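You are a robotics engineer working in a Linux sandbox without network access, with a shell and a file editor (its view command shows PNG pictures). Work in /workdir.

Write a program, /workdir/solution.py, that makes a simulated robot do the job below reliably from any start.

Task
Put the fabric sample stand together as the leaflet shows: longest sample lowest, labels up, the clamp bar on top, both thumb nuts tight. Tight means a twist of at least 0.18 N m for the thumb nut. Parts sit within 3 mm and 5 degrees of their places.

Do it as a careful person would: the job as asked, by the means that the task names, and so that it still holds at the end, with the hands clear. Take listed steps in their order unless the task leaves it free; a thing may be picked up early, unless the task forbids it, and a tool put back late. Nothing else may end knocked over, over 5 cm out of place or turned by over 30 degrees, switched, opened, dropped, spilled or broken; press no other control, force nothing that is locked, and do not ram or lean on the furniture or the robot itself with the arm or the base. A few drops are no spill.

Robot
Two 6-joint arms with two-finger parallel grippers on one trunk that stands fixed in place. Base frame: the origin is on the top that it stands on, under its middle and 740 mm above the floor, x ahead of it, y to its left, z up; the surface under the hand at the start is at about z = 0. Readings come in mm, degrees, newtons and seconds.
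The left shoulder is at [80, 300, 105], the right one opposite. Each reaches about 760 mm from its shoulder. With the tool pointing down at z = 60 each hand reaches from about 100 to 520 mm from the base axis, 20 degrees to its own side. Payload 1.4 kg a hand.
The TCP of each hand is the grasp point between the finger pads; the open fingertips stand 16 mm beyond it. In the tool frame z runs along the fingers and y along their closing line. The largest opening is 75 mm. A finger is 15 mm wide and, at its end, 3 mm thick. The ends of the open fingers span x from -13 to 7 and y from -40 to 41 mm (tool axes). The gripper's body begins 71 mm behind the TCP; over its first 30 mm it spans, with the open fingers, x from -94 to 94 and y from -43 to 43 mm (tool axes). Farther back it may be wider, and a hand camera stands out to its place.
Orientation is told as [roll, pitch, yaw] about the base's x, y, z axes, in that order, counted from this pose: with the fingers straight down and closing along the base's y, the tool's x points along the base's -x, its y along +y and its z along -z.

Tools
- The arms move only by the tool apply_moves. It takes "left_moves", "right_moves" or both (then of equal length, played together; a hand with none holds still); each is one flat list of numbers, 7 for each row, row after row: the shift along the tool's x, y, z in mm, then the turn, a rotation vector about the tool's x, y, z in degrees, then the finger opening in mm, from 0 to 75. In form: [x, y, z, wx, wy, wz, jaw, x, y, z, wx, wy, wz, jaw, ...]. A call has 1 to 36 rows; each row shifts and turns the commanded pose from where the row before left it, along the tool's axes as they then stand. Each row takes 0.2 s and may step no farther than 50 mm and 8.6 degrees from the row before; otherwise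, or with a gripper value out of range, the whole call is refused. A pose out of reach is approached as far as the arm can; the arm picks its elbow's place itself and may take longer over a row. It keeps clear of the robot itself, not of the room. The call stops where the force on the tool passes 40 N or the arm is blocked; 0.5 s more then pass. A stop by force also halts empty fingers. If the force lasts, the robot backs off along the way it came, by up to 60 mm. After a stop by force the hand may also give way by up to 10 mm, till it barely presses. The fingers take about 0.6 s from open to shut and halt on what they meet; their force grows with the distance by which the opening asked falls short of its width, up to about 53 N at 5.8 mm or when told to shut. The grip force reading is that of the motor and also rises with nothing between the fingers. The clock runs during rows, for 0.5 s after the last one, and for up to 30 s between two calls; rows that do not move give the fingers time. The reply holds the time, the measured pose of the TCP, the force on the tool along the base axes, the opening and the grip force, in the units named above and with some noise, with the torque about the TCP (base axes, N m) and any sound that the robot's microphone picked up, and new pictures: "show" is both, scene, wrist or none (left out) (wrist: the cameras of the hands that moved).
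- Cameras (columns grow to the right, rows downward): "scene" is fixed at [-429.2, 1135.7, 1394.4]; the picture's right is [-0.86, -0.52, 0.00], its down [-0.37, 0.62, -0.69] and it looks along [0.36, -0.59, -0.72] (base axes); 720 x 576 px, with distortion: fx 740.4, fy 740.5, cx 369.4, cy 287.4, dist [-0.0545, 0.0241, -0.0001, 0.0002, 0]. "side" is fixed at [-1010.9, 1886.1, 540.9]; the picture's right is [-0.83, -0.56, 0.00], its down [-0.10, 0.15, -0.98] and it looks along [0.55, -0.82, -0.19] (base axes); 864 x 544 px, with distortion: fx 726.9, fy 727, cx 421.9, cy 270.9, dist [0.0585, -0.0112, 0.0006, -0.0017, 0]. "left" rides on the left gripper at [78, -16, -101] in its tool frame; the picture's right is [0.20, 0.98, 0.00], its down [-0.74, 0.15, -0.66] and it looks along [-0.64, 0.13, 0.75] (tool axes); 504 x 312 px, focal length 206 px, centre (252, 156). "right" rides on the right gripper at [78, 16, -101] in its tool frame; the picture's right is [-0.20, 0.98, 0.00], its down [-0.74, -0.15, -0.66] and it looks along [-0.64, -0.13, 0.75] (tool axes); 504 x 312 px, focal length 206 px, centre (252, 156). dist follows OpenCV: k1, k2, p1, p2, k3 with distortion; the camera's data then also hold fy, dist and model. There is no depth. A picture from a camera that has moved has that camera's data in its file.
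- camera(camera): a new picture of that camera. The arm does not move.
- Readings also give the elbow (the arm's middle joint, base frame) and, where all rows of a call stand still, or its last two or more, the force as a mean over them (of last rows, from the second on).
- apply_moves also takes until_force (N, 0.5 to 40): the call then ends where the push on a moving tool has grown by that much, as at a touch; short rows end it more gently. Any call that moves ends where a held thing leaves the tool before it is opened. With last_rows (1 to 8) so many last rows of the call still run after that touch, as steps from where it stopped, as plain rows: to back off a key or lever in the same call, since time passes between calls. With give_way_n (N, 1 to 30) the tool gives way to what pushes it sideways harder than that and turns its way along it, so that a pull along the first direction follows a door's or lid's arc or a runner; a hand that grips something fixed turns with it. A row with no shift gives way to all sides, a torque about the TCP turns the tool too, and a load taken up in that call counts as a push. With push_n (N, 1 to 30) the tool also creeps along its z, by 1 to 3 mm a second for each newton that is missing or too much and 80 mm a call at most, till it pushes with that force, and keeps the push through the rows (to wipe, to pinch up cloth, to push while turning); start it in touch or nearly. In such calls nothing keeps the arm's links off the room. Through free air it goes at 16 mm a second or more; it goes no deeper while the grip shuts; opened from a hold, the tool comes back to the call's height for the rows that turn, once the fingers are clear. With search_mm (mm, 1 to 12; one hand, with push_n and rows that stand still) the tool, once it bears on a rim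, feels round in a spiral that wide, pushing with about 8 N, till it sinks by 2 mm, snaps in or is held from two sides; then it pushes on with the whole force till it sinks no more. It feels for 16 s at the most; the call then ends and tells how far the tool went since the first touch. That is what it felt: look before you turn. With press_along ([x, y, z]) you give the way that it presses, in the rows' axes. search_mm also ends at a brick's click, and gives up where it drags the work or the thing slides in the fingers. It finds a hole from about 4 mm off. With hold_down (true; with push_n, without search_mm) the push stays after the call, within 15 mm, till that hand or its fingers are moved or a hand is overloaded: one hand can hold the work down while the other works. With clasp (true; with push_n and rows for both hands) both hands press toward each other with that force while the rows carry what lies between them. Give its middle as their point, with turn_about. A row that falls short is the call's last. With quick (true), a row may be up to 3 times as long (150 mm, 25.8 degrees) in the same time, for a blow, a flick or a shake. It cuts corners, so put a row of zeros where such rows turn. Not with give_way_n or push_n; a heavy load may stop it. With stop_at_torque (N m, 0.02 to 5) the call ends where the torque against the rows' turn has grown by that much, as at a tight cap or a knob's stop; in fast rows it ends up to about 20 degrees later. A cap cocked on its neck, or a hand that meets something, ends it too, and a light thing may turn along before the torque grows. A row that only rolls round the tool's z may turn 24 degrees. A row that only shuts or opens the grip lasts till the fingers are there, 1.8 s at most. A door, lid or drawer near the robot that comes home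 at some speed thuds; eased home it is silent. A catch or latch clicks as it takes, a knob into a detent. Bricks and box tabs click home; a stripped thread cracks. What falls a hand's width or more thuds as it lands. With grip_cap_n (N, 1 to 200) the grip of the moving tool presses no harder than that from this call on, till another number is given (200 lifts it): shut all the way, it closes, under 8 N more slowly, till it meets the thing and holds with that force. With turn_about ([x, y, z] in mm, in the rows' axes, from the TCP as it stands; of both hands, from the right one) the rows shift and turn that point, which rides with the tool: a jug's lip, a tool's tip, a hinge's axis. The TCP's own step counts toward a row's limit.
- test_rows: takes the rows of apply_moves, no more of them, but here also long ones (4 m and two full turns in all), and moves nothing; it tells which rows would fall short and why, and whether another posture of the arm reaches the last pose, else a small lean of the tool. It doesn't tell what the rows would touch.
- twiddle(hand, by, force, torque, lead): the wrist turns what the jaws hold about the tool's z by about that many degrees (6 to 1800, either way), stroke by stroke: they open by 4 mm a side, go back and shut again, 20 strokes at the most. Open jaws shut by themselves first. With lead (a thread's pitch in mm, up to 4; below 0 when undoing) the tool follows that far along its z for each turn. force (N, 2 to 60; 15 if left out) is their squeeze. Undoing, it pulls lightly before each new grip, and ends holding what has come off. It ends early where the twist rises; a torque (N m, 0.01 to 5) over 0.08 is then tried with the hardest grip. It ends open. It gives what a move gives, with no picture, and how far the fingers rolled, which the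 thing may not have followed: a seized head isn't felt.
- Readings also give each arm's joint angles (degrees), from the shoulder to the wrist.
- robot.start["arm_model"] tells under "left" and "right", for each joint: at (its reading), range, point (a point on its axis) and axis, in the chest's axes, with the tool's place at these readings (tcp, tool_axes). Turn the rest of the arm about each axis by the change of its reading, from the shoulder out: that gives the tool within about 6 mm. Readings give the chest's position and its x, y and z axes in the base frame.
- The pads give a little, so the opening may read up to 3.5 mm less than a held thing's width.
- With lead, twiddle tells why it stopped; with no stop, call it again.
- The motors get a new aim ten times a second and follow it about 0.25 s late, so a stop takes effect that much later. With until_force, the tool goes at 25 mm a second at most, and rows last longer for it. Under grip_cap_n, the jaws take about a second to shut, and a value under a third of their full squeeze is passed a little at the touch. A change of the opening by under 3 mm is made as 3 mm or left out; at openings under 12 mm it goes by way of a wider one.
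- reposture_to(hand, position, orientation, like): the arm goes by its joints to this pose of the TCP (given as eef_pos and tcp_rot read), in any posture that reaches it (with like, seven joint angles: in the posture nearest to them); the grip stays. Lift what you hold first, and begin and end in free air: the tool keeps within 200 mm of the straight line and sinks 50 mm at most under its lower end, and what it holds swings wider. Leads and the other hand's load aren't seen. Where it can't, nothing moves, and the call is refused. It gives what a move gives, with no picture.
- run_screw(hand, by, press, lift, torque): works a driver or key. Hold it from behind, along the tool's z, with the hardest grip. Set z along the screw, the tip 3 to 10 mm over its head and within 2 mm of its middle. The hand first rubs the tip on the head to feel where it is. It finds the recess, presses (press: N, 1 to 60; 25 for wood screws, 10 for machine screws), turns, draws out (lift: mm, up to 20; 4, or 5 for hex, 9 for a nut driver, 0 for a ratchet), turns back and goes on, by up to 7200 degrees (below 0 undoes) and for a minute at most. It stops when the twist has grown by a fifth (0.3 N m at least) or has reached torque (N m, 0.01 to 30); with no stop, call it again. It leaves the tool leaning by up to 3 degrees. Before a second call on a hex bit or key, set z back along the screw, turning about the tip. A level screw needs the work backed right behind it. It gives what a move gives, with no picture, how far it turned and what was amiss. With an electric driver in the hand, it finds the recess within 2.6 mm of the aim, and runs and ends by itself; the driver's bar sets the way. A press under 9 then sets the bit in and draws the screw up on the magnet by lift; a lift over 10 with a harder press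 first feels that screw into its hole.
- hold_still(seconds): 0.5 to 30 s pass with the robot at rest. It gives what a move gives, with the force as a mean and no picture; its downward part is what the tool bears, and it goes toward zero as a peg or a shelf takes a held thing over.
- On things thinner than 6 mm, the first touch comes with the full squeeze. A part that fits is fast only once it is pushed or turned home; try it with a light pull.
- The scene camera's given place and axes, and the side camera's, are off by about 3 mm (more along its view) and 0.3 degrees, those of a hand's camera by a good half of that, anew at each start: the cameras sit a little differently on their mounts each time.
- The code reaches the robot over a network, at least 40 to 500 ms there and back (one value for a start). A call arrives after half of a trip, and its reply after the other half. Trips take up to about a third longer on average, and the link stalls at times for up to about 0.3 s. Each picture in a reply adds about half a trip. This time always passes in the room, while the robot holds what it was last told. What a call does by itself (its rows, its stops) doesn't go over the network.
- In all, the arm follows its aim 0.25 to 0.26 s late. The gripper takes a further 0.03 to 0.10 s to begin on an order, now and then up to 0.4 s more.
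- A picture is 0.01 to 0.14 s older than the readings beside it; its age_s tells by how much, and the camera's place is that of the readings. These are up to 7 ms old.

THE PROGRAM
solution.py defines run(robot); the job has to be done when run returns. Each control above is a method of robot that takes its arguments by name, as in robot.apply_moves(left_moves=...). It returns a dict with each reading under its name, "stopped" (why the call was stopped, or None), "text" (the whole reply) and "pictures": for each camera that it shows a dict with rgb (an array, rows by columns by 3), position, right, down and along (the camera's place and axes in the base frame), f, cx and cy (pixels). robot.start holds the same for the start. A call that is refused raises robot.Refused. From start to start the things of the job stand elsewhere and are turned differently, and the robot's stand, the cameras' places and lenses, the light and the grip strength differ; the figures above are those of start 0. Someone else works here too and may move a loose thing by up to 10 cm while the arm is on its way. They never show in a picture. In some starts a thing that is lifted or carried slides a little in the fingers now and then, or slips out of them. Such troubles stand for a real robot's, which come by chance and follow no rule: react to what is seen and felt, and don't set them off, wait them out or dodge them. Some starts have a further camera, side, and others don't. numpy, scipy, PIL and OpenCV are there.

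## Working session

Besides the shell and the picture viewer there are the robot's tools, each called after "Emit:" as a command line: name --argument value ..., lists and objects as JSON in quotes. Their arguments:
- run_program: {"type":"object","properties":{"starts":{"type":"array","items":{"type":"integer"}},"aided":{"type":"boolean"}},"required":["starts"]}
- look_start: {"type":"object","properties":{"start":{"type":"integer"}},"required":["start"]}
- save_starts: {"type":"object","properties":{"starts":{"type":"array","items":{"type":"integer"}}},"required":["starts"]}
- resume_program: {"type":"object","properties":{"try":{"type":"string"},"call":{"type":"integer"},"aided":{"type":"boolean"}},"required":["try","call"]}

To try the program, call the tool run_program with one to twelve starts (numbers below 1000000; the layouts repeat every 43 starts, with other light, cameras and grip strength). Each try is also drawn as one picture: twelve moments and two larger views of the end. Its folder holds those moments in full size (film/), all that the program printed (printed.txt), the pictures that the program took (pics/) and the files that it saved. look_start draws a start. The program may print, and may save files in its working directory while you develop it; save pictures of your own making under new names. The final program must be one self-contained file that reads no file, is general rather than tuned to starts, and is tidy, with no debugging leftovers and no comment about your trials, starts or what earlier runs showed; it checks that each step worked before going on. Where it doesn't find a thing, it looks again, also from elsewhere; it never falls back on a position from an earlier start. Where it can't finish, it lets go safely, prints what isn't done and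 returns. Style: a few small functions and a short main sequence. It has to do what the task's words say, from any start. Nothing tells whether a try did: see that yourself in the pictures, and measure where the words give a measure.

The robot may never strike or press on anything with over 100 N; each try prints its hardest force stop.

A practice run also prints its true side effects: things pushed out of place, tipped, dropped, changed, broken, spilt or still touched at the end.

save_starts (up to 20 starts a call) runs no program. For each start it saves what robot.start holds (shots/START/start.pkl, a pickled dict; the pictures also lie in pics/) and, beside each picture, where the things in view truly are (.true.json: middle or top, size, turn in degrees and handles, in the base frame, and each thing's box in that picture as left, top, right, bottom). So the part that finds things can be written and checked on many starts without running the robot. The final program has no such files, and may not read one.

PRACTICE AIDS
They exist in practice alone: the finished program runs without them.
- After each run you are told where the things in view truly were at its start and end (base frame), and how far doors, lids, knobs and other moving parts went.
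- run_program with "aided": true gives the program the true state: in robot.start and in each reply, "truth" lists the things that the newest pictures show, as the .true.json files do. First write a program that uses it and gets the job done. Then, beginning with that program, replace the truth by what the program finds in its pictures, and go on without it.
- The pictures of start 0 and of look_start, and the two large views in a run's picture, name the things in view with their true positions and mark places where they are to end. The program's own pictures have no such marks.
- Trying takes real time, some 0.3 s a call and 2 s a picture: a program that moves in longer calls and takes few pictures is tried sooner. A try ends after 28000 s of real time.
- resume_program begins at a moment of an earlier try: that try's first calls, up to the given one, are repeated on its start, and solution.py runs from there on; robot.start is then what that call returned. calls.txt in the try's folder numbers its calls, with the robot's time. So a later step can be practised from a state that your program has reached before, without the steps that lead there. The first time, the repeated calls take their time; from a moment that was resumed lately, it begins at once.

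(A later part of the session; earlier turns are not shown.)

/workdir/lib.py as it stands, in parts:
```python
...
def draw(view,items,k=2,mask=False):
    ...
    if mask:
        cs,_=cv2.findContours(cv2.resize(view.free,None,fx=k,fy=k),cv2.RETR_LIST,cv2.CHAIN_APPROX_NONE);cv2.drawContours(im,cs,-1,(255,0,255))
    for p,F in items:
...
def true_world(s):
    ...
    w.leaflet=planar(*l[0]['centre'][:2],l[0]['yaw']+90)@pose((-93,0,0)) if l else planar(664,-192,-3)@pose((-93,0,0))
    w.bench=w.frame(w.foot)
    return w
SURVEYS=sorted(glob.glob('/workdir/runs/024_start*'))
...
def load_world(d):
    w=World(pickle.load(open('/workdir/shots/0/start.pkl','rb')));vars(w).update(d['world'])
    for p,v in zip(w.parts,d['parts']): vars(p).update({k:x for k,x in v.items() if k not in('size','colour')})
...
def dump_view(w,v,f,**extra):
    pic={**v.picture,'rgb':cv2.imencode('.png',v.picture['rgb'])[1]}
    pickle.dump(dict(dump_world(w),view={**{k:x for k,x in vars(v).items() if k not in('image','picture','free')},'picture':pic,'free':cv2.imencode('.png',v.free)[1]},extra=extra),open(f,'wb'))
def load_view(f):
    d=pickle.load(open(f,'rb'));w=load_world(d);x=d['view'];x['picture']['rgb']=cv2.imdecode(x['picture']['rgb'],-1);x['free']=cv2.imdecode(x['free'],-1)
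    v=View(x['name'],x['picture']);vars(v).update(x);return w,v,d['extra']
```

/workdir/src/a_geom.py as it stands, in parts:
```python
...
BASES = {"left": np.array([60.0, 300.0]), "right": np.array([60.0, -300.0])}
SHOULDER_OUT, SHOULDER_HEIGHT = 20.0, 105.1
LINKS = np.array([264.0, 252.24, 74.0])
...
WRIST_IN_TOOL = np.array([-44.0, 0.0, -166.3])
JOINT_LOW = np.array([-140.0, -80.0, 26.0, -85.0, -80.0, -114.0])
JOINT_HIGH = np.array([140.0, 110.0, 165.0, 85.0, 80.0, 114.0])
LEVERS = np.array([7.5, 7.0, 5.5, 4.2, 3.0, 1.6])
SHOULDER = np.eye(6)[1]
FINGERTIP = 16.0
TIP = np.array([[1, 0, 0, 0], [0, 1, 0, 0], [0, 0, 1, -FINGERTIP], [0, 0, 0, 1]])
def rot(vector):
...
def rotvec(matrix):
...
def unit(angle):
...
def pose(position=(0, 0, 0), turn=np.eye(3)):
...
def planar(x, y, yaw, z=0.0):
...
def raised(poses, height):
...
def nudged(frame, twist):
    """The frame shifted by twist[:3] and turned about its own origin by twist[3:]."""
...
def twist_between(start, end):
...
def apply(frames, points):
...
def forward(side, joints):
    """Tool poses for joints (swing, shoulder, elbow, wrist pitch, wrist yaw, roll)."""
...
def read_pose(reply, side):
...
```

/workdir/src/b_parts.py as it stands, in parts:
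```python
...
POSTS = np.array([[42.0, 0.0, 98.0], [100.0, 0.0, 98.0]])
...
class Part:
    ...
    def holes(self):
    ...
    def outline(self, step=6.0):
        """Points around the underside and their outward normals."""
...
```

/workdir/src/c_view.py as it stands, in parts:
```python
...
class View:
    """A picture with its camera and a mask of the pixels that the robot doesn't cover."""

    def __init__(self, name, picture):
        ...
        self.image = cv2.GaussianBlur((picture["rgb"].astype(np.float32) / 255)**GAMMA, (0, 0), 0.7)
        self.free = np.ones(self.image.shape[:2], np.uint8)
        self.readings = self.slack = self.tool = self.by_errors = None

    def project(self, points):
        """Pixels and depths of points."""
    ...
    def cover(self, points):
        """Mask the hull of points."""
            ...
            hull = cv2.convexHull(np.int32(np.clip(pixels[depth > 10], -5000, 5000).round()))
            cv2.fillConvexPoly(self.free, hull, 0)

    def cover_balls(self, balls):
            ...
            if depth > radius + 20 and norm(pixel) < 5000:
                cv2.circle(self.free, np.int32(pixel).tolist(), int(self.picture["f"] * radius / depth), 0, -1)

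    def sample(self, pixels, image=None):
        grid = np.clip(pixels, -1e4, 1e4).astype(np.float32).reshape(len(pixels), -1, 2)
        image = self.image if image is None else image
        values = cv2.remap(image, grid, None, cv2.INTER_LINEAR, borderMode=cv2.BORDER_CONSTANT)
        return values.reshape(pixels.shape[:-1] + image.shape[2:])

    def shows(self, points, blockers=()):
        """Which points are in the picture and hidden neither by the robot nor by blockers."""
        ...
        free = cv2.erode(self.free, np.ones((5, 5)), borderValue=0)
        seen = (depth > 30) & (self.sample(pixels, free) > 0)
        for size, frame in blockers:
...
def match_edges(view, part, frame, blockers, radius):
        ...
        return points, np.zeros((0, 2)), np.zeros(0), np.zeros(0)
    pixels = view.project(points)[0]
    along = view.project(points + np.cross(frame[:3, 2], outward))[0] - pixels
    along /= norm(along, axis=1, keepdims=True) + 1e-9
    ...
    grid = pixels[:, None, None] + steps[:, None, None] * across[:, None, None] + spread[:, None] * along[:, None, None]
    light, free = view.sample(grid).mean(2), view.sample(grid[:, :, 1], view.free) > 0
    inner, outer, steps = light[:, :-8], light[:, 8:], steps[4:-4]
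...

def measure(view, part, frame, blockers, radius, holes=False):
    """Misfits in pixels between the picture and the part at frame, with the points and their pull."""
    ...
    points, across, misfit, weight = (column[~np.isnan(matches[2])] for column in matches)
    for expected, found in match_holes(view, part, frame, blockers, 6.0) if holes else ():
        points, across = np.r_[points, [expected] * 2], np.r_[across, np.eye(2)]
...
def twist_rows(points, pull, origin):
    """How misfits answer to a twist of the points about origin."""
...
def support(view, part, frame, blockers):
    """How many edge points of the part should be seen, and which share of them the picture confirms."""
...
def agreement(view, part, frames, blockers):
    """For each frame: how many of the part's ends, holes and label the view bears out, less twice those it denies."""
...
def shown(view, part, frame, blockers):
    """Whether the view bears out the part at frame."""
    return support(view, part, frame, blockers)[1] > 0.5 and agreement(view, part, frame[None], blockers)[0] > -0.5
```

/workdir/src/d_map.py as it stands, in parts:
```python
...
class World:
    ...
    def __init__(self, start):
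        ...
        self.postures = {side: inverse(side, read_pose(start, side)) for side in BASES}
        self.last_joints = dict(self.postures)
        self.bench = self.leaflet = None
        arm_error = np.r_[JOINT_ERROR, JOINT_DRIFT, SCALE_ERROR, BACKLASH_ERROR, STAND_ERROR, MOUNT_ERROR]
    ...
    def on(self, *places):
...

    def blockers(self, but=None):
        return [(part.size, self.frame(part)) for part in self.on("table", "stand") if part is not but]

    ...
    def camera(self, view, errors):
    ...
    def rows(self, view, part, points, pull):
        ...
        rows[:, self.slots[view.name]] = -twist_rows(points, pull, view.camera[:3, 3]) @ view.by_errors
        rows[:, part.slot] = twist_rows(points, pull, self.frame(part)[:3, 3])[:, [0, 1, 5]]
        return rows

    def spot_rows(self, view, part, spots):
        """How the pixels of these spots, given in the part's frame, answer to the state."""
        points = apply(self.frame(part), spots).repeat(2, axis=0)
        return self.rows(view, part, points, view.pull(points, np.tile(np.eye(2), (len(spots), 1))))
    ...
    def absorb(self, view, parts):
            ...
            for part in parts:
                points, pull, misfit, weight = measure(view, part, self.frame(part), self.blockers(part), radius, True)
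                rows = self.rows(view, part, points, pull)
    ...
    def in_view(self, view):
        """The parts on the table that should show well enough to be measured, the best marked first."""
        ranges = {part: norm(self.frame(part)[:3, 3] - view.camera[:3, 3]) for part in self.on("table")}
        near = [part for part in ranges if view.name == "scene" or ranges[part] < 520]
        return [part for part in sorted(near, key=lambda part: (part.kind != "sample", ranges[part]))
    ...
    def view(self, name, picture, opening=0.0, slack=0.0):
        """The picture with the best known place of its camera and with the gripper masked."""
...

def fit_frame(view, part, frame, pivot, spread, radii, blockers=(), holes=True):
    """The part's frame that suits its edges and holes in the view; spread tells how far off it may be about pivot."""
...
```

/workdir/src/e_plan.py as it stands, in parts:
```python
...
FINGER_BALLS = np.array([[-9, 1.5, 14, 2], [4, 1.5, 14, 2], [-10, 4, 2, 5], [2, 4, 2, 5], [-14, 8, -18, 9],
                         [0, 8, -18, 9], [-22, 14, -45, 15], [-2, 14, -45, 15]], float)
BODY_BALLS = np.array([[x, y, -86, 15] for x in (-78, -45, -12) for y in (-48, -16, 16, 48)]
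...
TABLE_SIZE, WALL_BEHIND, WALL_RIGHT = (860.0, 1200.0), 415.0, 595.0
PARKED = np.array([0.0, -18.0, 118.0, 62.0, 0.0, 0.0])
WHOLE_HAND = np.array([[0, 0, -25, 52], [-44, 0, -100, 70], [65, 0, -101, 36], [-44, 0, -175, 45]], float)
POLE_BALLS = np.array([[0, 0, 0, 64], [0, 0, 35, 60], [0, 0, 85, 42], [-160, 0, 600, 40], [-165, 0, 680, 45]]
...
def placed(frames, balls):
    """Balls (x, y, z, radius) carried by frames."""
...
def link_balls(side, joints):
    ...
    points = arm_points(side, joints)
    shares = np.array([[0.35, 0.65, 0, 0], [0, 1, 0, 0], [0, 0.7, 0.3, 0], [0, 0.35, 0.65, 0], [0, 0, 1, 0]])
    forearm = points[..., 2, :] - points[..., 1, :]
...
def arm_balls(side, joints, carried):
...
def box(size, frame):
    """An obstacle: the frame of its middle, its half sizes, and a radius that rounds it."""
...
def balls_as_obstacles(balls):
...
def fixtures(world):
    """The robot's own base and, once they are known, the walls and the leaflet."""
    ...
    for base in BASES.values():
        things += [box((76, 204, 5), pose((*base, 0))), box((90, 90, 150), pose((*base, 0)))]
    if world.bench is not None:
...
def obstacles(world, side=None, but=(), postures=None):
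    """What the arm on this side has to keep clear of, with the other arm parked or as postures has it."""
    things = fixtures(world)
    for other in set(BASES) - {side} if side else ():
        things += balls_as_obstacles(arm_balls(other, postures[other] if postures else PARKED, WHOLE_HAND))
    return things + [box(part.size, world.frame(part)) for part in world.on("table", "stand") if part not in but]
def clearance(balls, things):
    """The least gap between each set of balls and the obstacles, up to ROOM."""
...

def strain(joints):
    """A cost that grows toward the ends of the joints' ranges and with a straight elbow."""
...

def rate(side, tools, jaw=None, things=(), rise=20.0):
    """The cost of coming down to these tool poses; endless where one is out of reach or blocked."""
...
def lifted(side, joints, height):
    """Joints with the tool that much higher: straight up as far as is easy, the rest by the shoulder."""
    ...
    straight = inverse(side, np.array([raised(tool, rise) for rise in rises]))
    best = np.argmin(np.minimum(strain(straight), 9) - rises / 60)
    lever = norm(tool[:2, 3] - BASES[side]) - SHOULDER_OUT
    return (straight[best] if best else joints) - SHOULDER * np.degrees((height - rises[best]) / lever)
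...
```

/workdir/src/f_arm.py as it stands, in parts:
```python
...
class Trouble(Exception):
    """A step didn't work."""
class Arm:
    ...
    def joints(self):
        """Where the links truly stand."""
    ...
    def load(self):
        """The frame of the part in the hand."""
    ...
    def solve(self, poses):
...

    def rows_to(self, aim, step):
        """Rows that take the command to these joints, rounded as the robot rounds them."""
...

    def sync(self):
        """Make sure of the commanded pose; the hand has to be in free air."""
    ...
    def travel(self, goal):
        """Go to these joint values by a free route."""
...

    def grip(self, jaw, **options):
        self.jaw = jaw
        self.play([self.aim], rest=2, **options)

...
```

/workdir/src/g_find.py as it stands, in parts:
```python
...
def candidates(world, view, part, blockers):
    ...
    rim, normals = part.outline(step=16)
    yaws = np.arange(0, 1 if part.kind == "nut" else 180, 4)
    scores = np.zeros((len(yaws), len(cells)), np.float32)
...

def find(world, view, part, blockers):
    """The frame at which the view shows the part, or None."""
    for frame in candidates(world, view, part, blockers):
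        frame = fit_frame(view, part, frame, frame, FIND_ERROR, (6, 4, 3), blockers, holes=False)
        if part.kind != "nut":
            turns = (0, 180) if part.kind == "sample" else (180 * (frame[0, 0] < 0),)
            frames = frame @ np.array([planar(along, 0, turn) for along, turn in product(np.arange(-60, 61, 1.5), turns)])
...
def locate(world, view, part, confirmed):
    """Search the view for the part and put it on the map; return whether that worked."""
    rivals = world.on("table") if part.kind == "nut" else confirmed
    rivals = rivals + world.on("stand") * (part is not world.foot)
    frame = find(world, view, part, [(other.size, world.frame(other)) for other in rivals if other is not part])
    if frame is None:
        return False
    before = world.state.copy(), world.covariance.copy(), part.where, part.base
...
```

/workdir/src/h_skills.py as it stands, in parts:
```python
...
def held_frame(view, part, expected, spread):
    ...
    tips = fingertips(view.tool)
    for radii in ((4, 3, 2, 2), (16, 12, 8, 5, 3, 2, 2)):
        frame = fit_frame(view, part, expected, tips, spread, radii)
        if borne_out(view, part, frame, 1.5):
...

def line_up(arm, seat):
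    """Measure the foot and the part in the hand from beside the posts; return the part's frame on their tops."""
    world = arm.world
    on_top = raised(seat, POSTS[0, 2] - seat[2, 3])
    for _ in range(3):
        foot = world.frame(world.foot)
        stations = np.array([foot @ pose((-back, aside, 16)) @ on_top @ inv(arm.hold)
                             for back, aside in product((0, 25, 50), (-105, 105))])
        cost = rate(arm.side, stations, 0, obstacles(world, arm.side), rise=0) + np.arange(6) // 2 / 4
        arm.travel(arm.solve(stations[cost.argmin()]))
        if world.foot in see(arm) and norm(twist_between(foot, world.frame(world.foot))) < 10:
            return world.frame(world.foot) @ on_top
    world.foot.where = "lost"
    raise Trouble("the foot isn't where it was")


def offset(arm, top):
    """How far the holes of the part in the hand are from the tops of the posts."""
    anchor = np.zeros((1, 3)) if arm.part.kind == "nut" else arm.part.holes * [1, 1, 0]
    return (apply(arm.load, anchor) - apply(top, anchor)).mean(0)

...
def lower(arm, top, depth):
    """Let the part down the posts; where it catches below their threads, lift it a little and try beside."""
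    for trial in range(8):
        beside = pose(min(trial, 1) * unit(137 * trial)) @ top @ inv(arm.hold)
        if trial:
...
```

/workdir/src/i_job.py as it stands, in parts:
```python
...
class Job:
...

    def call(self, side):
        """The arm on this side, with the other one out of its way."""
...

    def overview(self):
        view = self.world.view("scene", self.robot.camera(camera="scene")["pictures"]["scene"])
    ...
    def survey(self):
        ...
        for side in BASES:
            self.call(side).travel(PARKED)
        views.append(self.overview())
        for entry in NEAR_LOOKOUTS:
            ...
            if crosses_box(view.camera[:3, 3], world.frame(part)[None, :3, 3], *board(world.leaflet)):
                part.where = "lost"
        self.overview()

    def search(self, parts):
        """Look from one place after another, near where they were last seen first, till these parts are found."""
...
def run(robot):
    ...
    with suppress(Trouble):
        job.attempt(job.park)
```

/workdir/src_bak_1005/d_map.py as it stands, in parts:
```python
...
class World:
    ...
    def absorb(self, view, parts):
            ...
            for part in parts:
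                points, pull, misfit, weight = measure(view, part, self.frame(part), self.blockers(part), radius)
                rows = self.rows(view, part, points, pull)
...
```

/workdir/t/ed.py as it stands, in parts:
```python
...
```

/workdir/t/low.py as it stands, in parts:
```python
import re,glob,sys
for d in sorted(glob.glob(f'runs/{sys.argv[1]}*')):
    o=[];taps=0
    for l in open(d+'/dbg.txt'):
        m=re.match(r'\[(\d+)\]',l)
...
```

View /workdir/v/m.png

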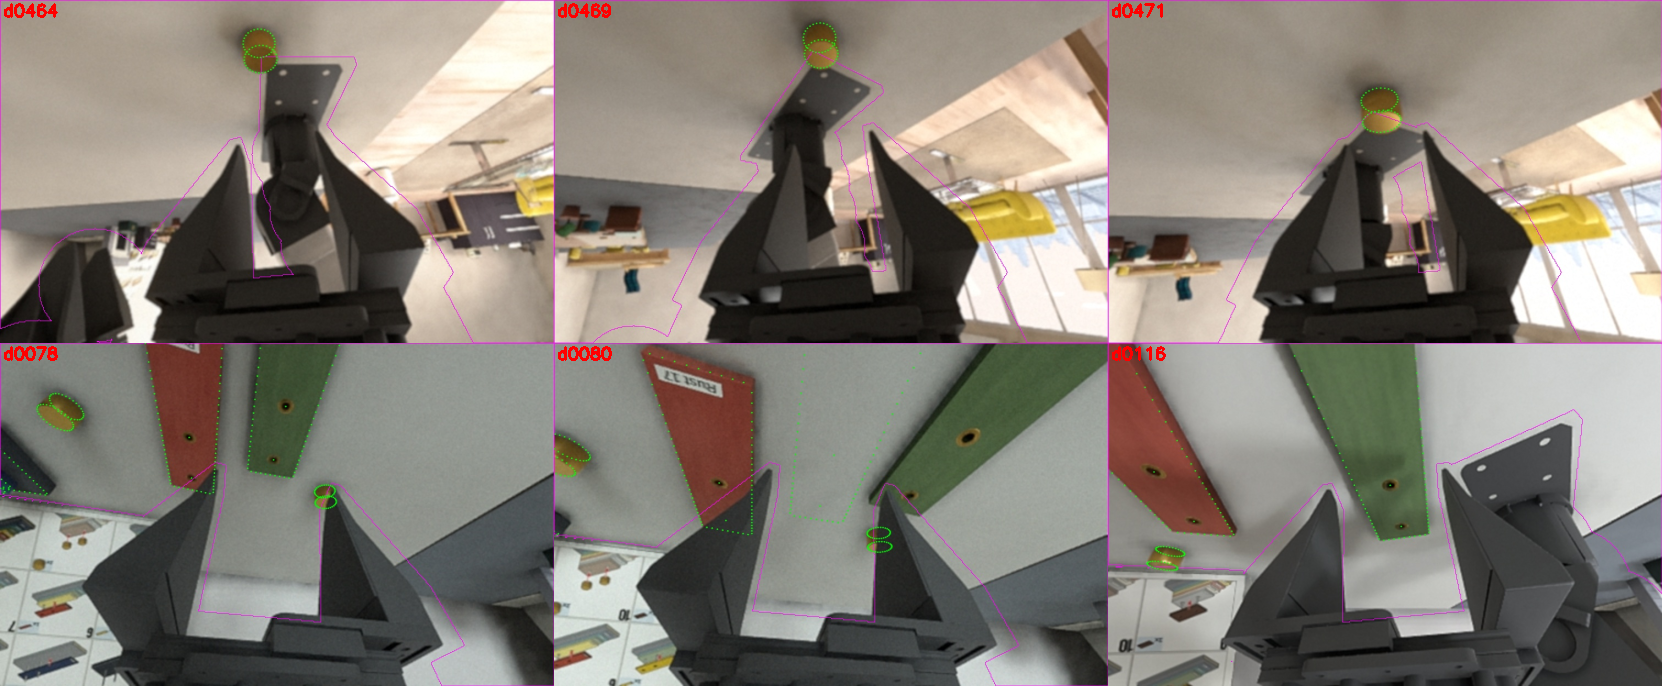

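```bash
cd /workdir && export OMP_NUM_THREADS=1 OPENBLAS_NUM_THREADS=1
python3 - <<'EOF'
import sys;sys.path.insert(0,'t')
from ed import *
# depth-aware mask
sub('c','''    """A picture with its camera and a mask of the pixels that the robot doesn't cover."""''','''    """A picture with its camera and, for each pixel, the depth up to which nothing is known to cover it."""''')
sub('c',"self.free = np.ones(self.image.shape[:2], np.uint8)","self.free = np.full(self.image.shape[:2], 1e4, np.float32)")
sub('c',"            cv2.fillConvexPoly(self.free, hull, 0)\n","            self.free = np.minimum(self.free, cv2.fillConvexPoly(self.free.copy(), hull, depth.min() - 5))\n")
sub('c','''                cv2.circle(self.free, np.int32(pixel).tolist(), int(self.picture["f"] * radius / depth), 0, -1)
''','''                disc = np.int32(pixel).tolist(), int(self.picture["f"] * radius / depth)
                self.free = np.minimum(self.free, cv2.circle(self.free.copy(), *disc, depth - radius, -1))
''')
sub('c','''        image = self.image if image is None else image
        values = cv2.remap(image, grid, None, cv2.INTER_LINEAR, borderMode=cv2.BORDER_CONSTANT)
''','''        image, method = (self.image, cv2.INTER_LINEAR) if image is None else (image, cv2.INTER_NEAREST)
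        values = cv2.remap(image, grid, None, method, borderMode=cv2.BORDER_CONSTANT)
''')
sub('c',"seen = (depth > 30) & (self.sample(pixels, free) > 0)","seen = (depth > 30) & (self.sample(pixels, free) > depth)")
sub('c',"    pixels = view.project(points)[0]\n    along =","    pixels, depth = view.project(points)\n    along =")
sub('c',"view.sample(grid[:, :, 1], view.free) > 0","view.sample(grid[:, :, 1], view.free) > depth[:, None]")
sub('c','''            self.free = np.minimum(self.free, cv2.fillConvexPoly(self.free.copy(), hull, depth.min() - 5))
''','''            nearest = 0 if self.name in BASES and depth.min() < 130 else depth.min() - 5
            self.free = np.minimum(self.free, cv2.fillConvexPoly(self.free.copy(), hull, nearest))
''')
sub('c','''            nearest = 0 if self.name in BASES and depth.min() < 130 else depth.min() - 5
            self.free = np.minimum(self.free, cv2.fillConvexPoly(self.free.copy(), hull, nearest))
''','''            self.free = np.minimum(self.free, cv2.fillConvexPoly(self.free.copy(), hull, depth.min() - 5))
''')
# collision model
sub('e',"""[0, 8, -18, 9], [-22, 14, -45, 15], [-2, 14, -45, 15]], float)""","""[0, 8, -18, 9], [-22, 14, -45, 15], [-2, 14, -45, 15], [-48, 16, -55, 14],
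                         [-78, 18, -64, 13]], float)""")
sub('e',"box((90, 90, 150), pose((*base, 0)))]","box((90, 90, 150), pose((*base, 0))),\n                   *balls_as_obstacles([(*base, SHOULDER_HEIGHT, 90)])]")
sub('e','''    shares = np.array([[0.35, 0.65, 0, 0], [0, 1, 0, 0],''','''    shares = np.array([[0.35, 0.65, 0, 0], [0, 1, 0, 0],''')
between('e','def strain(','def rate(','''def effort(joints):
    """A cost that grows toward the ends of the joints' ranges and with a straight elbow."""
    margin = np.minimum(joints - JOINT_LOW, JOINT_HIGH - joints)
    return (np.maximum(0, 1 - margin / [15, 15, 40, 10, 15, 15])**2).sum(-1) + (joints[..., 5] / 200)**2


def strain(joints):
    """The effort, but endless beyond the ends of the joints' ranges."""
    return np.where(((joints < JOINT_LOW) | (joints > JOINT_HIGH)).any(-1), np.inf, effort(joints))


''')
sub('e',"    best = np.argmin(np.minimum(strain(straight), 9) - rises / 60)\n","    best = np.argmin(effort(straight) - rises / 60 + 9 * (straight[:, 2] < JOINT_LOW[2]) + 9 * (straight[:, 3] > JOINT_HIGH[3]))\n")
sub('a',"-80.0, -114.0]","-80.0, -111.0]");sub('a',"80.0, 114.0]","80.0, 111.0]")
sub('h','''    for radii in ((4, 3, 2, 2), (16, 12, 8, 5, 3, 2, 2)):
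        frame = fit_frame(view, part, expected, tips, spread, radii)''','''    for scale, radii in ((1, (4, 3, 2, 2)), (3, (16, 12, 8, 5, 3, 2, 2))):
        frame = fit_frame(view, part, expected, tips, scale * spread, radii)''')
sub('h','''    for trial in range(8):
        beside = pose(min(trial, 1) * unit(137 * trial)) @ top @ inv(arm.hold)''','''    for trial in range(12):
        aside = 0.65 * np.sqrt(trial) * unit(137 * trial)
        beside = nudged(top, np.r_[aside, 0, 0, (trial + 1) % 3 * 0.5 - 0.5]) @ inv(arm.hold)''')
EOF
cat t/pl.py; grep -n "range" shots/0/pics/*.json | head -1; python3 - <<'EOF'
import pickle
s=pickle.load(open('/workdir/shots/0/start.pkl','rb'));m=s['arm_model']['left'];print([j['range'] for j in m['joints']] if 'joints' in m else m)
EOF
```

```text
import sys;sys.path.insert(0,'/workdir')
from lib import *
for s in map(int,sys.argv[1:]) if sys.argv[1:] else range(43):
    w=true_world(s);out=[];t0=time.time()
    for p in w.parts[1:]:
        o=''
        for k in range(4):
            pl=plan_for(w,p)
            if pl is None: o+='NONE'+str(np.int32(w.state[p.slot]).tolist());break
            o+=f'{pl.side[0]}{pl.cost:.1f}'+dict(mount='',lay='>',drag='~')[pl.action]
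            if pl.action=='mount': break
            w.place(p,pl.target)
        w.place(p,w.frame(w.foot)@seats(w,p)[0],'stand');out.append(p.name[:2]+':'+o)
    print(s,int(w.state[w.foot.slot][1]),' '.join(out),round(time.time()-t0),flush=True)
{'at': [0.55, 24.99, 0.0, 73.46, 81.69, 89.37, 0.69], 'range': [[-148.0, 173.0], [-88.0, 118.0], [0.0, 0.0], [2.0, 175.0], [-88.0, 88.0], [2.0, 178.0], [-118.0, 118.0]], 'point': [[60.0, 300.0, -40.9], [80.0, 299.8, 0.0], [80.0, 299.8, 0.0], [191.5, 298.7, 239.3], [442.7, 296.3, 262.7], [482.0, 295.9, 188.6], [442.4, 295.9, 153.4]], 'axis': [[0.0, 0.0, -1.0], [0.0097, 1.0, 0.0], [0.0, 0.0, 0.0], [0.0097, 1.0, 0.0], [0.0097, 1.0, 0.0], [1.0, -0.0097, -0.0024], [0.0025, 0.011, 0.9999]], 'slides': [False, False, False, False, False, False, False], 'tcp': [398.1, 294.4, 22.5], 'tool_axes': [[-1.0, -0.0024, 0.0025], [-0.0025, 0.9999, -0.011], [-0.0025, -0.011, -0.9999]]}
```

```bash
cd /workdir && export OMP_NUM_THREADS=1 OPENBLAS_NUM_THREADS=1 && python3 - <<'EOF'
import sys;sys.path.insert(0,'t')
from ed import *
between('e','def effort(','def rate(','''def strain(joints):
    """A cost that grows toward the ends of the joints' ranges and with a straight elbow."""
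    margin = np.minimum(joints - JOINT_LOW, JOINT_HIGH - joints)
    cost = (np.maximum(0, 1 - margin / [15, 15, 40, 10, 15, 15])**2).sum(-1) + (joints[..., 5] / 200)**2
    return np.where(margin.min(-1) < 0, np.inf, cost)


''')
between('e',"    best = np.argmin(effort(","    lever = norm(tool","    best = np.argmin(strain(straight) - rises / 60)\n")
sub('a',"LEVERS = ","JOINT_ENDS = np.array([147.0, 117.0, 174.0, 87.5, 87.5, 117.5])\nLEVERS = ")
between('f',"    def rows_to(","    def sync(",'''    def steps(self, start, end, step):
        """Joint values that lead from start to end in rows that the robot accepts."""
        for count in range(1, 200):
            joints = np.linspace(start, end, count + 1)
            poses = forward(self.side, joints)
            changes = inv(poses[:-1]) @ poses[1:]
            if norm(changes[:, :3, 3], axis=1).max() <= step and norm(rotvec(changes[:, :3, :3]), axis=1).max() <= 8.4:
                break
        return joints[1:]

    def row_to(self, aim):
        """The row that takes the command to these joints, rounded as the robot rounds it."""
        change = inv(self.command) @ forward(self.side, aim)
        shift, turn = change[:3, 3].round(1), rotvec(change[:3, :3]).round(2)
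        self.aim, self.command = aim, self.command @ pose(shift, rot(turn))
        return [*shift.tolist(), *turn.tolist(), float(self.jaw)]

    def restart(self):
        self.aim, self.command = self.readings, read_pose(self.reply, self.side)

    def send(self, aims, step):
        """Send the command through these joint values; return the stretch on which it fell short, if any."""
        aims = [self.aim, *np.clip(aims, -JOINT_ENDS, JOINT_ENDS)]
        joints = np.concatenate([self.steps(start, end, step) for start, end in zip(aims, aims[1:])])
        for stretch in np.array_split(joints, -(-len(joints) // 36)):
            start, rows = self.aim, [number for aim in stretch for number in self.row_to(aim)]
            self.reply = self.robot.apply_moves(**{self.side + "_moves": rows})
            self.world.postures[self.side] = self.readings
            if self.reply["stopped"] or "out of reach" in self.reply["text"]:
                self.restart()
                return [start, *stretch]
        return None

    def play(self, aims, step=45.0, rest=1):
        """Go through these joint values, and back again if they lead out of reach."""
        short = self.send([*aims, *[aims[-1]] * rest], step)
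        if short:
            if not self.reply["stopped"]:
                self.send(short[-2::-1], step)
            raise Trouble(f"the {self.side} arm was stopped")

''')
sub('f','''    def grip(self, jaw, **options):
        self.jaw = jaw
        self.play([self.aim], rest=2, **options)''','''    def grip(self, jaw):
        self.jaw = jaw
        self.play([self.aim], rest=2)''')
# parking
sub('e',"PARKED = np.array([0.0, -18.0, 118.0, 62.0, 0.0, 0.0])\n","")
sub('a',"SHOULDER = np.eye(6)[1]\n","SWING, SHOULDER = np.eye(6)[:2]\nFOLDED = np.array([0.0, -18.0, 118.0, 62.0, 0.0, 0.0])\n")
sub('d',"        self.last_joints = dict(self.postures)\n","        self.last_joints, self.parked = dict(self.postures), dict.fromkeys(BASES, FOLDED)\n")
sub('e',"postures[other] if postures else PARKED","(postures or world.parked)[other]")
sub('e','''def strain(joints):''','''def parking(world, side):
    """Joints that hold an idle arm folded and swung as far outward as the walls allow."""
    options = FOLDED + np.sign(BASES[side][1]) * np.outer(range(50, -1, -10), SWING)
    return options[clearance(placed(forward(side, options), WHOLE_HAND), fixtures(world)).argmax()]


def strain(joints):''')
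between('i',"    def call(","    def overview(",'''    def use(self, side):
        if self.arm is not self.arms[side]:
            self.arm = self.arms[side]
            self.arm.sync()
        return self.arm

    def park(self, side):
        if norm(self.arms[side].joints - self.world.parked[side]) > 8:
            self.use(side).travel(self.world.parked[side])

    def call(self, side):
        """The arm on this side, with the other one out of its way."""
        self.park(OTHER[side])
        return self.use(side)

''')
sub('a',"SHOULDER_OUT, SHOULDER_HEIGHT =",'OTHER = {"left": "right", "right": "left"}\nSHOULDER_OUT, SHOULDER_HEIGHT =')
sub('e','''    for other in set(BASES) - {side} if side else ():
        things += balls_as_obstacles(arm_balls(other, (postures or world.parked)[other], WHOLE_HAND))''','''    if side:
        things += balls_as_obstacles(arm_balls(OTHER[side], (postures or world.parked)[OTHER[side]], WHOLE_HAND))''')
sub('i',"            self.call(side).travel(PARKED)\n","            self.park(side)\n")
sub('i','''                part.where = "lost"
        self.overview()
''','''                part.where = "lost"
        world.parked = {side: parking(world, side) for side in BASES}
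        self.overview()
''')
sub('i',"        job.attempt(job.park)","        job.attempt(job.park, job.arm.side)")
# the top of the stack is measured too
sub('d','''        rows[:, part.slot] = twist_rows(points, pull, self.frame(part)[:3, 3])[:, [0, 1, 5]]
''','''        rows[:, part.slot] = twist_rows(points, pull, self.frame(part)[:3, 3])[:, [0, 1, 5]]
        if part.where == "stand":
            foot = self.frame(self.foot)
            rows[:, part.slot] = rows[:, part.slot] @ foot[:3, :3]
            rows[:, self.foot.slot] = twist_rows(points, pull, foot[:3, 3])[:, [0, 1, 5]]
''')
sub('d','''        """The parts on the table that should show well enough to be measured, the best marked first."""
        ranges = {part: norm(self.frame(part)[:3, 3] - view.camera[:3, 3]) for part in self.on("table")}
''','''        """The parts on the table and on top of the stack that should show well, the best marked first."""
        stack = [part for part in self.on("stand") if part.kind != "nut" and self.foot.where == "table"]
        ranges = {part: norm(self.frame(part)[:3, 3] - view.camera[:3, 3]) for part in self.on("table") + stack[-1:]}
''')
sub('d','''        return [(part.size, self.frame(part)) for part in self.on("table", "stand") if part is not but]''','''        beside = self.on("table") + [part for part in self.on("stand") if but is None or part.base > but.base]
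        return [(part.size, self.frame(part)) for part in beside if part is not but]''')
sub('d','''        beside = self.on("table") + [part for part in self.on("stand") if but is None or part.base > but.base]
        return [(part.size, self.frame(part)) for part in beside if part is not but]''','''        """The sizes and frames of the things that may hide this part."""
        return [(part.size, self.frame(part)) for part in self.on("table", "stand")
                if part is not but and (but.where != "stand" or part.base > but.base)]''')
sub('d',"def blockers(self, but=None):","def blockers(self, but):")
sub('d',"self.blockers(part), radius, True)","self.blockers(part), radius)")
sub('d',"def fit_frame(view, part, frame, pivot, spread, radii, blockers=(), holes=True):","def fit_frame(view, part, frame, pivot, spread, radii, blockers=(), holes=True):")
sub('c',"def measure(view, part, frame, blockers, radius, holes=False):","def measure(view, part, frame, blockers, radius, holes=True):")
sub('c',"6.0) if holes else ():","6.0) if holes and part.where != \"stand\" else ():")
sub('c','''    return support(view, part, frame, blockers)[1] > 0.5 and agreement(view, part, frame[None], blockers)[0] > -0.5''','''    return (support(view, part, frame, blockers)[1] > 0.5
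            and (part.where == "stand" or agreement(view, part, frame[None], blockers)[0] > -0.5))''')
sub('g','''    """Search the view for the part and put it on the map; return whether that worked."""
    rivals = world.on("table") if part.kind == "nut" else confirmed
    rivals = rivals + world.on("stand") * (part is not world.foot)
''','''    """Search the view for the part and put it on the map; return whether that worked."""
    if part.where == "stand":
        return False
    rivals = world.on("table") if part.kind == "nut" else confirmed
    rivals = [other for other in rivals + world.on("stand") if part is not world.foot or other.where != "stand"]
''')
sub('g',"yaws = np.arange(0, 1 if part.kind == \"nut\" else 180, 4)","yaws = np.arange(-88, 90, 4) if part.kind != \"nut\" else np.zeros(1)")
sub('g','''def find(world, view, part, blockers):
    """The frame at which the view shows the part, or None."""
    for frame in candidates(world, view, part, blockers):
''','''def find(world, view, part, rivals):
    """The frame at which the view shows the part, or None."""
    stack = world.on("stand") if part is world.foot else []
    for frame in candidates(world, view, part, rivals):
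        blockers = rivals + [(other.size, frame @ planar(*world.state[other.slot], other.base)) for other in stack]
''')
sub('g',"(0, 180) if part.kind == \"sample\" else (180 * (frame[0, 0] < 0),)","(0, 180) if part.kind == \"sample\" else (0,)")
between('h',"def line_up(","def offset(",'''def line_up(arm, seat):
    """Measure the stand and the part in the hand from beside the posts; return the part's frame on their tops."""
    world = arm.world
    on_top, choice = raised(seat, POSTS[0, 2] - seat[2, 3]), np.arange(6) // 2 / 4
    for _ in range(4):
        foot = world.frame(world.foot)
        stations = np.array([foot @ pose((-back, aside, 16)) @ on_top @ inv(arm.hold)
                             for back, aside in product((0, 25, 50), (-105, 105))])
        best = np.argmin(choice + rate(arm.side, stations, 0, obstacles(world, arm.side), rise=0))
        arm.travel(arm.solve(stations[best]))
        if not any(part is world.foot or part.where == "stand" for part in see(arm)):
            choice[best % 2::2] += 1
            choice[best] += 5
        elif norm(twist_between(foot, world.frame(world.foot))) < 10:
            return world.frame(world.foot) @ on_top
    world.foot.where = "lost"
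    raise Trouble("the foot isn't where it was")


''')
EOF
sed -i "s/vars(w).update(d\['world'\])/vars(w).update(d['world'])/" lib.py
python3 - <<'EOF'
import sys;sys.path.insert(0,'t')
from ed import *
sub('./lib.py',"'free':cv2.imencode('.png',v.free)[1]}","'free':cv2.imencode('.png',np.uint16(np.clip(v.free,0,1e4)))[1]}")
sub('./lib.py',"x['free']=cv2.imdecode(x['free'],-1)","x['free']=cv2.imdecode(x['free'],-1);x['free']=np.float32(x['free'])*(1e4 if x['free'].dtype==np.uint8 else 1)")
sub('./lib.py',"cv2.resize(view.free,None,fx=k,fy=k)","cv2.resize(np.uint8(view.free>9e3),None,fx=k,fy=k)")
sub('./lib.py',"w.bench=w.frame(w.foot)\n    return w","w.bench=w.frame(w.foot);w.parked={s:parking(w,s) for s in BASES}\n    return w")
EOF
cat > t/top.py <<'EOF'
import sys;sys.path.insert(0,'/workdir')
from lib import *
import re
# replays the line-up views: is the stack's top confirmed, how does the foot's estimate relative to the camera change; is the foot found when lost
for d in sorted(glob.glob(f'runs/{sys.argv[1]}*'))[int(sys.argv[2])::2]:
    T=open(d+'/dbg.txt').read().split('\n');o=[]
    for a,b in zip(T,T[1:]):
        if ' obs ' in a and ('tap' in b or 'foot isn' in b):
            n=int(a[1:a.index(']')]);w,v,_=load_view(d+f'/o{n:04d}.pkl');hide_robot(w,v)
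            if not w.on('stand'): continue
            top=[p for p in w.on('stand') if p.kind!='nut'][-1];r=observe(w,v)
            c,s=support(v,top,w.frame(top),w.blockers(top))
            o.append(f"{top.name[:2]}{'T' if top in r else '-'}{'F' if w.foot in r else '-'}{c}/{s:.1f}({w.state[top.slot][0]-POSTS[1,0]+top.holes[1,0]:.1f},{w.state[top.slot][1]:.1f})")
    print(d[-3:],*o)
EOF
(python3 t/top.py 029 0 > /tmp/a.txt & python3 t/top.py 029 1 > /tmp/b.txt; wait); cat /tmp/a.txt /tmp/b.txt
```

```text
216 naTF48/0.9(0.1,0.1) teTF49/0.9(0.1,-0.1) grTF42/0.9(-0.0,-0.4) yeTF49/0.8(0.3,0.2) reTF51/0.9(0.1,-0.7) beTF43/0.8(0.1,0.2) grTF57/0.9(0.7,0.0) clTF42/0.9(-0.1,0.3)
218 naTF45/0.9(0.3,-0.2) teTF47/0.9(0.5,-0.2) grTF45/1.0(0.4,-0.2) yeTF49/0.9(0.6,-0.6) reTF49/0.9(0.4,-0.6) beTF51/0.9(0.3,-0.2) grTF47/0.9(0.2,-0.4) clTF42/0.9(-0.8,0.5) clTF26/0.7(-0.0,-0.3)
221 naTF47/0.9(0.3,-0.1) teTF45/0.9(0.0,-0.1) grTF49/0.9(0.3,-0.3) yeTF47/0.9(0.4,-0.1) reTF47/0.8(0.2,-0.5) beTF47/1.0(0.1,-0.5) grTF59/1.0(0.2,0.1) clTF52/0.9(-0.1,0.3) clT-32/1.0(0.4,0.0)
223 naTF45/0.8(0.1,-0.0) teTF45/0.7(0.3,0.3) grTF45/0.9(-0.0,-0.4) yeTF49/0.7(0.1,0.0) reTF47/0.9(0.1,0.6) beTF51/0.9(0.2,0.2) grTF44/0.9(0.0,0.5) clTF41/0.9(-0.8,1.1) cl-F26/0.5(0.0,0.0)
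233 naTF59/0.9(0.1,0.1) teTF60/0.9(0.1,-1.1) grT-61/1.0(-0.1,-1.4)
249 naTF59/0.9(0.3,-0.8) teTF57/0.9(0.0,-1.2) grT-57/0.9(-0.2,-0.7)
217 naTF47/0.9(0.2,-0.4) teTF43/0.9(0.0,0.0) grTF41/0.9(0.0,-0.4) yeTF49/0.8(0.5,-0.3) reTF43/0.8(0.2,-0.5) beTF43/1.0(0.4,-0.2) grTF49/0.9(0.6,-0.6) clTF43/0.8(0.2,-0.2) clTF27/0.7(-0.2,-0.1) clTF29/0.8(-0.4,-0.5)
219 naTF55/0.9(0.3,-0.8) teTF48/0.7(-0.1,-0.8) grTF43/0.9(0.0,0.4) yeTF47/0.7(0.0,-0.2) reTF47/0.9(0.2,-0.5) be-F45/0.4(0.0,0.0) grTF47/1.0(0.1,0.8) clTF39/0.7(0.4,0.3) clTF24/0.6(-0.4,-0.1)
222 naTF47/0.9(0.2,0.4) teTF47/0.9(0.3,-0.1) grTF49/1.0(0.3,-0.0) yeTF45/1.0(0.0,-0.3) reTF43/0.9(0.0,0.0) beTF43/0.8(0.1,-0.2) grTF49/0.9(0.3,0.3) clTF52/0.7(0.0,-0.2) clTF32/0.7(-0.6,0.1)
225 naTF45/1.0(0.1,-0.3) teTF40/0.9(-0.2,-0.6) grTF49/0.9(0.1,-0.6) yeTF45/0.9(0.1,-0.2) reTF47/0.9(0.5,-0.2) beTF47/1.0(0.3,-0.4) grTF47/0.9(1.0,0.8) clTF52/0.8(-0.3,1.1) clTF27/0.8(-0.0,-0.1) clTF29/0.8(0.1,-0.5)
237 naTF45/1.0(0.1,0.1) teTF45/0.9(0.5,-0.3) grTF49/1.0(0.4,0.1) yeTF47/1.0(0.6,0.4) reTF53/1.0(0.2,0.6) beTF48/1.0(0.3,0.1) grTF33/0.9(0.0,0.2) clTF40/0.6(-0.3,0.3) clTF43/0.7(-0.1,0.4)
255 naTF58/0.8(0.1,0.1)
```

```bash
cd /workdir && export OMP_NUM_THREADS=1 OPENBLAS_NUM_THREADS=1 && cat > t/lostfoot.py <<'EOF'
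import sys;sys.path.insert(0,'/workdir')
from lib import *
for d,n0 in (('221',445),('233',158),('249',200)):
    o=[]
    for f in [f for f in sorted(glob.glob(f'runs/029_start{d}/o*.pkl')) if int(f[-8:-4])>n0][:24]:
        w,v,_=load_view(f);F=w.frame(w.foot);hide_robot(w,v);vis=v.shows(apply(F,w.foot.outline()[0])).mean()
        ok=locate(w,v,w.foot,[]);o.append(f'{v.name[0]}{vis:.1f}'+(f':{norm(twist_between(F,w.frame(w.foot))):.0f}' if ok else ':-'))
    print(d,*o)
EOF
python3 t/lostfoot.py & (timeout 500 python3 t/pl.py $(seq 0 42) > /tmp/pl.txt); wait; cat /tmp/pl.txt | cut -c1-200
```

```text
221 r0.6:- s1.0:- r0.8:- s1.0:- r0.9:- s1.0:- l0.7:- s0.8:- r0.5:- s0.6:- r0.0:- s1.0:- l0.9:- s0.4:- r0.3:- s1.0:- r0.7:- s1.0:- l0.8:- s0.4:- r0.8:- s1.0:- l0.7:- s1.0:-
233 r0.6:- s0.9:- r0.8:- s0.9:- r0.0:- s0.9:- r0.3:- s0.9:- r0.6:- s0.7:- r1.0:- s0.9:- r0.3:- s0.9:- l0.9:- s0.9:- r0.3:- s0.1:- l0.7:- s0.2:- l0.7:- s0.7:- r0.4:- s0.5:-
249 r0.6:- s1.0:- r0.8:- s1.0:- r0.0:- s1.0:- r0.3:- s1.0:- r0.6:- s0.8:- r1.0:- s1.0:- r0.3:- s1.0:- l0.9:- s1.0:- r0.3:- s0.8:- l0.8:- s0.9:- l0.7:- s1.0:- r0.4:- s0.4:-
0 20 na:r0.9 te:l0.5 gr:l2.7 ye:l0.5 re:l0.3 be:r0.7 gr:r3.0>l0.4 cl:l0.6 fi:r0.7 se:r0.3 8
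1 -30 na:r0.6 te:r0.6 gr:l1.0 ye:r3.3>l0.8 re:l0.8 be:r3.6>r0.3 gr:r3.5>l0.9 cl:r0.8 fi:r1.1 se:l0.5 13
2 -30 na:r0.8 te:r0.6 gr:l2.9>r0.4 ye:r3.3>l0.8 re:l0.8 be:r3.6>l0.8 gr:r1.6 cl:l1.2 fi:l0.8 se:l0.3 11
3 20 na:r0.8 te:l0.8 gr:l0.8 ye:l0.5 re:l0.3 be:r3.0>l0.4 gr:r1.2 cl:l0.5 fi:l0.6 se:r0.3 5
4 20 na:r1.2 te:r2.0 gr:l0.6 ye:r0.6 re:l0.3 be:r0.5 gr:r2.9>l0.3 cl:r3.1 fi:l0.1 se:l0.0 5
5 120 na:l1.1 te:l0.4 gr:l0.3 ye:l0.7 re:l0.2 be:r4.1>l0.2 gr:r2.9>l0.2 cl:l2.6 fi:l0.3 se:l0.0 9
6 -80 na:r0.5 te:r0.5 gr:l2.9>r0.4 ye:r0.2 re:r0.7 be:r0.6 gr:r0.5 cl:r0.9 fi:r0.2 se:r0.1 5
7 120 na:l0.7 te:l3.4>l0.6 gr:l0.2 ye:l0.4 re:l0.2 be:r2.8>l0.2 gr:r2.9>l0.2 cl:l0.3 fi:l0.5 se:l0.0 10
8 20 na:r3.2>l0.6 te:l3.3>r0.8 gr:l1.5 ye:r0.7 re:l0.3 be:r2.9>l0.4 gr:r1.4 cl:l0.6 fi:r0.7 se:l0.1 8
9 20 na:r1.1 te:l3.3>r0.7 gr:l0.5 ye:r0.6 re:l3.2>r0.7 be:r0.9 gr:r1.3 cl:l0.6 fi:l0.5 se:l0.3 6
10 -80 na:r0.5 te:l3.0>r0.4 gr:l2.3 ye:r0.2 re:l1.8 be:r0.2 gr:r3.5>r0.5 cl:r3.4 fi:r0.3 se:l1.1 5
11 120 na:l0.8 te:l0.4 gr:l0.3 ye:l0.4 re:l0.2 be:r2.5 gr:r3.1>l0.2 cl:l0.4 fi:l0.7 se:l0.5 4
12 120 na:l1.3 te:l0.4 gr:l0.4 ye:l0.3 re:l3.3>l0.4 be:r5.3>l0.2 gr:r2.9>l0.2 cl:l0.3 fi:l0.2 se:l0.3 8
13 -180 na:r0.5 te:r0.4 gr:r0.5 ye:r0.2 re:l2.7>r0.1 be:r3.7>r0.5 gr:r3.2>r0.4 cl:r2.1 fi:r1.1 se:r0.1 10
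14 -180 na:r0.5 te:r0.5 gr:r2.3 ye:r0.2 re:l2.7>r0.1 be:r0.3 gr:NONE[125, -422, 82] cl:r5.3>r0.3 fi:r0.5 se:r0.0 8
15 70 na:r1.7 te:l0.4 gr:l0.3 ye:l0.8 re:l0.2 be:r1.6 gr:r1.7 cl:r3.0>l0.4 fi:l0.8 se:l0.0 5
16 -180 na:r0.4 te:r0.3 gr:r0.5 ye:r0.2 re:r3.3 be:r3.3>r0.4 gr:r3.3>r0.4 cl:r3.4 fi:r0.0 se:r1.4 5
17 -180 na:r0.4 te:r0.4 gr:l2.8>r0.2 ye:r3.2>r0.4 re:r2.4 be:r3.3>r0.4 gr:r0.6 cl:r0.6 fi:r0.3 se:r0.1 8
18 -152 na:r1.0 te:r0.3 gr:l3.0>r0.2 ye:r0.2 re:r0.1 be:r11.6~r3.3>r0.4 gr:r2.4 cl:r0.7 fi:r0.7 se:r0.0 12
19 20 na:r1.1 te:l3.3>r0.7 gr:l3.2>r0.7 ye:r0.7 re:l0.3 be:r3.3>l0.4 gr:r3.4>l0.4 cl:r1.3 fi:l0.8 se:l0.1 12
20 120 na:l1.8 te:l0.4 gr:l0.6 ye:l0.3 re:l0.3 be:r2.8>l0.3 gr:r2.9>l0.3 cl:l0.5 fi:l0.3 se:l0.0 7
21 -30 na:r0.6 te:r1.6 gr:l3.0>r0.3 ye:r0.3 re:l0.7 be:r1.0 gr:r3.3>l0.6 cl:r1.5 fi:r3.2 se:l0.1 6
22 -180 na:r0.5 te:l3.4>r0.3 gr:l2.9>r0.2 ye:r3.2>r0.4 re:r0.5 be:r10.5~r1.0 gr:r0.2 cl:r2.9>r0.3 fi:r0.1 se:r0.5 12
23 -80 na:r0.5 te:r0.8 gr:l2.8>r0.3 ye:r0.2 re:l1.8 be:r0.4 gr:r0.2 cl:r0.8 fi:r0.5 se:r0.4 4
24 -80 na:r0.6 te:r2.8 gr:l2.8>r0.3 ye:r0.2 re:l1.8 be:r0.3 gr:r3.4>r0.5 cl:r3.3>r0.3 fi:r0.2 se:l0.7 7
25 -30 na:r0.6 te:l0.9 gr:l0.9 ye:r0.3 re:l0.8 be:r0.4 gr:r3.7>r0.6 cl:r1.0 fi:r0.4 se:r0.1 3
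26 -180 na:r0.4 te:r0.7 gr:l2.9>r0.2 ye:r0.2 re:r0.3 be:r0.2 gr:r0.7 cl:NONE[175, -312, 40] fi:r0.5 se:r0.3 5
27 -80 na:r4.7>r1.2 te:r0.8 gr:l2.9>r0.3 ye:r0.2 re:l1.8 be:r3.3>r0.5 gr:r3.3>r0.5 cl:r0.8 fi:r0.2 se:r0.0 8
28 -180 na:r3.6>r0.6 te:r0.4 gr:r1.5 ye:r0.8 re:l2.9>r0.2 be:r0.3 gr:r3.3>r0.4 cl:l15.4~NONE[190, -256, -8] fi:r0.0 se:r0.3 11
29 170 na:r3.1>l0.5 te:l0.4 gr:l1.0 ye:l0.2 re:l0.4 be:r2.8>l0.2 gr:l0.8 cl:r5.6>l0.3 fi:l0.0 se:l0.0 8
30 -80 na:r2.6 te:r0.5 gr:l2.8>r0.3 ye:r0.2 re:l1.9 be:r0.3 gr:r3.3>r0.5 cl:r4.4>r0.3 fi:r0.2 se:l0.7 7
31 -80 na:r4.4>l1.9 te:r0.4 gr:l1.8 ye:r0.2 re:l1.8 be:r0.2 gr:r3.3>r0.5 cl:r3.8>r0.3 fi:r0.2 se:l0.7 6
32 -30 na:r0.6 te:l3.0>r0.5 gr:l2.9>r0.4 ye:r0.3 re:l0.8 be:r3.7>l0.9 gr:r0.5 cl:r0.9 fi:r0.4 se:r0.1 7
33 -80 na:r3.5>r0.7 te:r0.5 gr:l2.1 ye:r2.6 re:l1.8 be:r0.8 gr:r3.4>r0.5 cl:r0.4 fi:r0.2 se:l2.9 5
34 -152 na:r0.6 te:l3.2>r0.4 gr:l6.9>r0.3 ye:r0.2 re:r0.2 be:r15.0~r1.3 gr:r3.2>r0.4 cl:r10.4~r0.5 fi:r0.5 se:r0.0 14
35 120 na:l0.9 te:l0.4 gr:l0.3 ye:l0.3 re:l0.3 be:r2.5 gr:r3.0 cl:l0.5 fi:l0.3 se:l0.0 1
36 20 na:r0.8 te:l0.7 gr:r1.0 ye:r0.7 re:l0.6 be:r0.7 gr:r3.1>l0.4 cl:l0.5 fi:l0.4 se:r0.3 3
37 20 na:r0.8 te:l0.5 gr:l3.3>r0.7 ye:r0.7 re:l0.4 be:r2.9>l0.4 gr:r1.3 cl:l0.5 fi:l0.5 se:NONE[127, 241, 79] 7
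38 -80 na:r0.5 te:r0.5 gr:l3.2>r0.3 ye:r3.3>r0.5 re:l1.9 be:r0.3 gr:NONE[148, -409, -82] cl:r3.1>r0.3 fi:l1.2 se:l0.7 11
39 120 na:l0.6 te:l3.4>l0.6 gr:l0.2 ye:l0.3 re:l0.4 be:r3.1>l0.2 gr:r3.3>l0.2 cl:l0.8 fi:l0.1 se:l0.5 8
40 -81 na:r4.1>r0.7 te:r0.3 gr:l3.4>r0.2 ye:r0.4 re:r0.2 be:r12.0~r3.3>r0.4 gr:r0.2 cl:r3.3 fi:l0.5 se:r0.5 11
41 -80 na:r0.5 te:l3.1 gr:l2.8>r0.3 ye:r0.2 re:l1.8 be:r3.3>r0.5 gr:r3.5>r0.5 cl:r3.9>r0.3 fi:r0.7 se:r0.1 10
42 20 na:r0.7 te:l0.5 gr:l3.3>r0.5 ye:r0.4 re:l0.6 be:r0.9 gr:r2.1 cl:r1.8 fi:r1.3 se:l0.2 2
```

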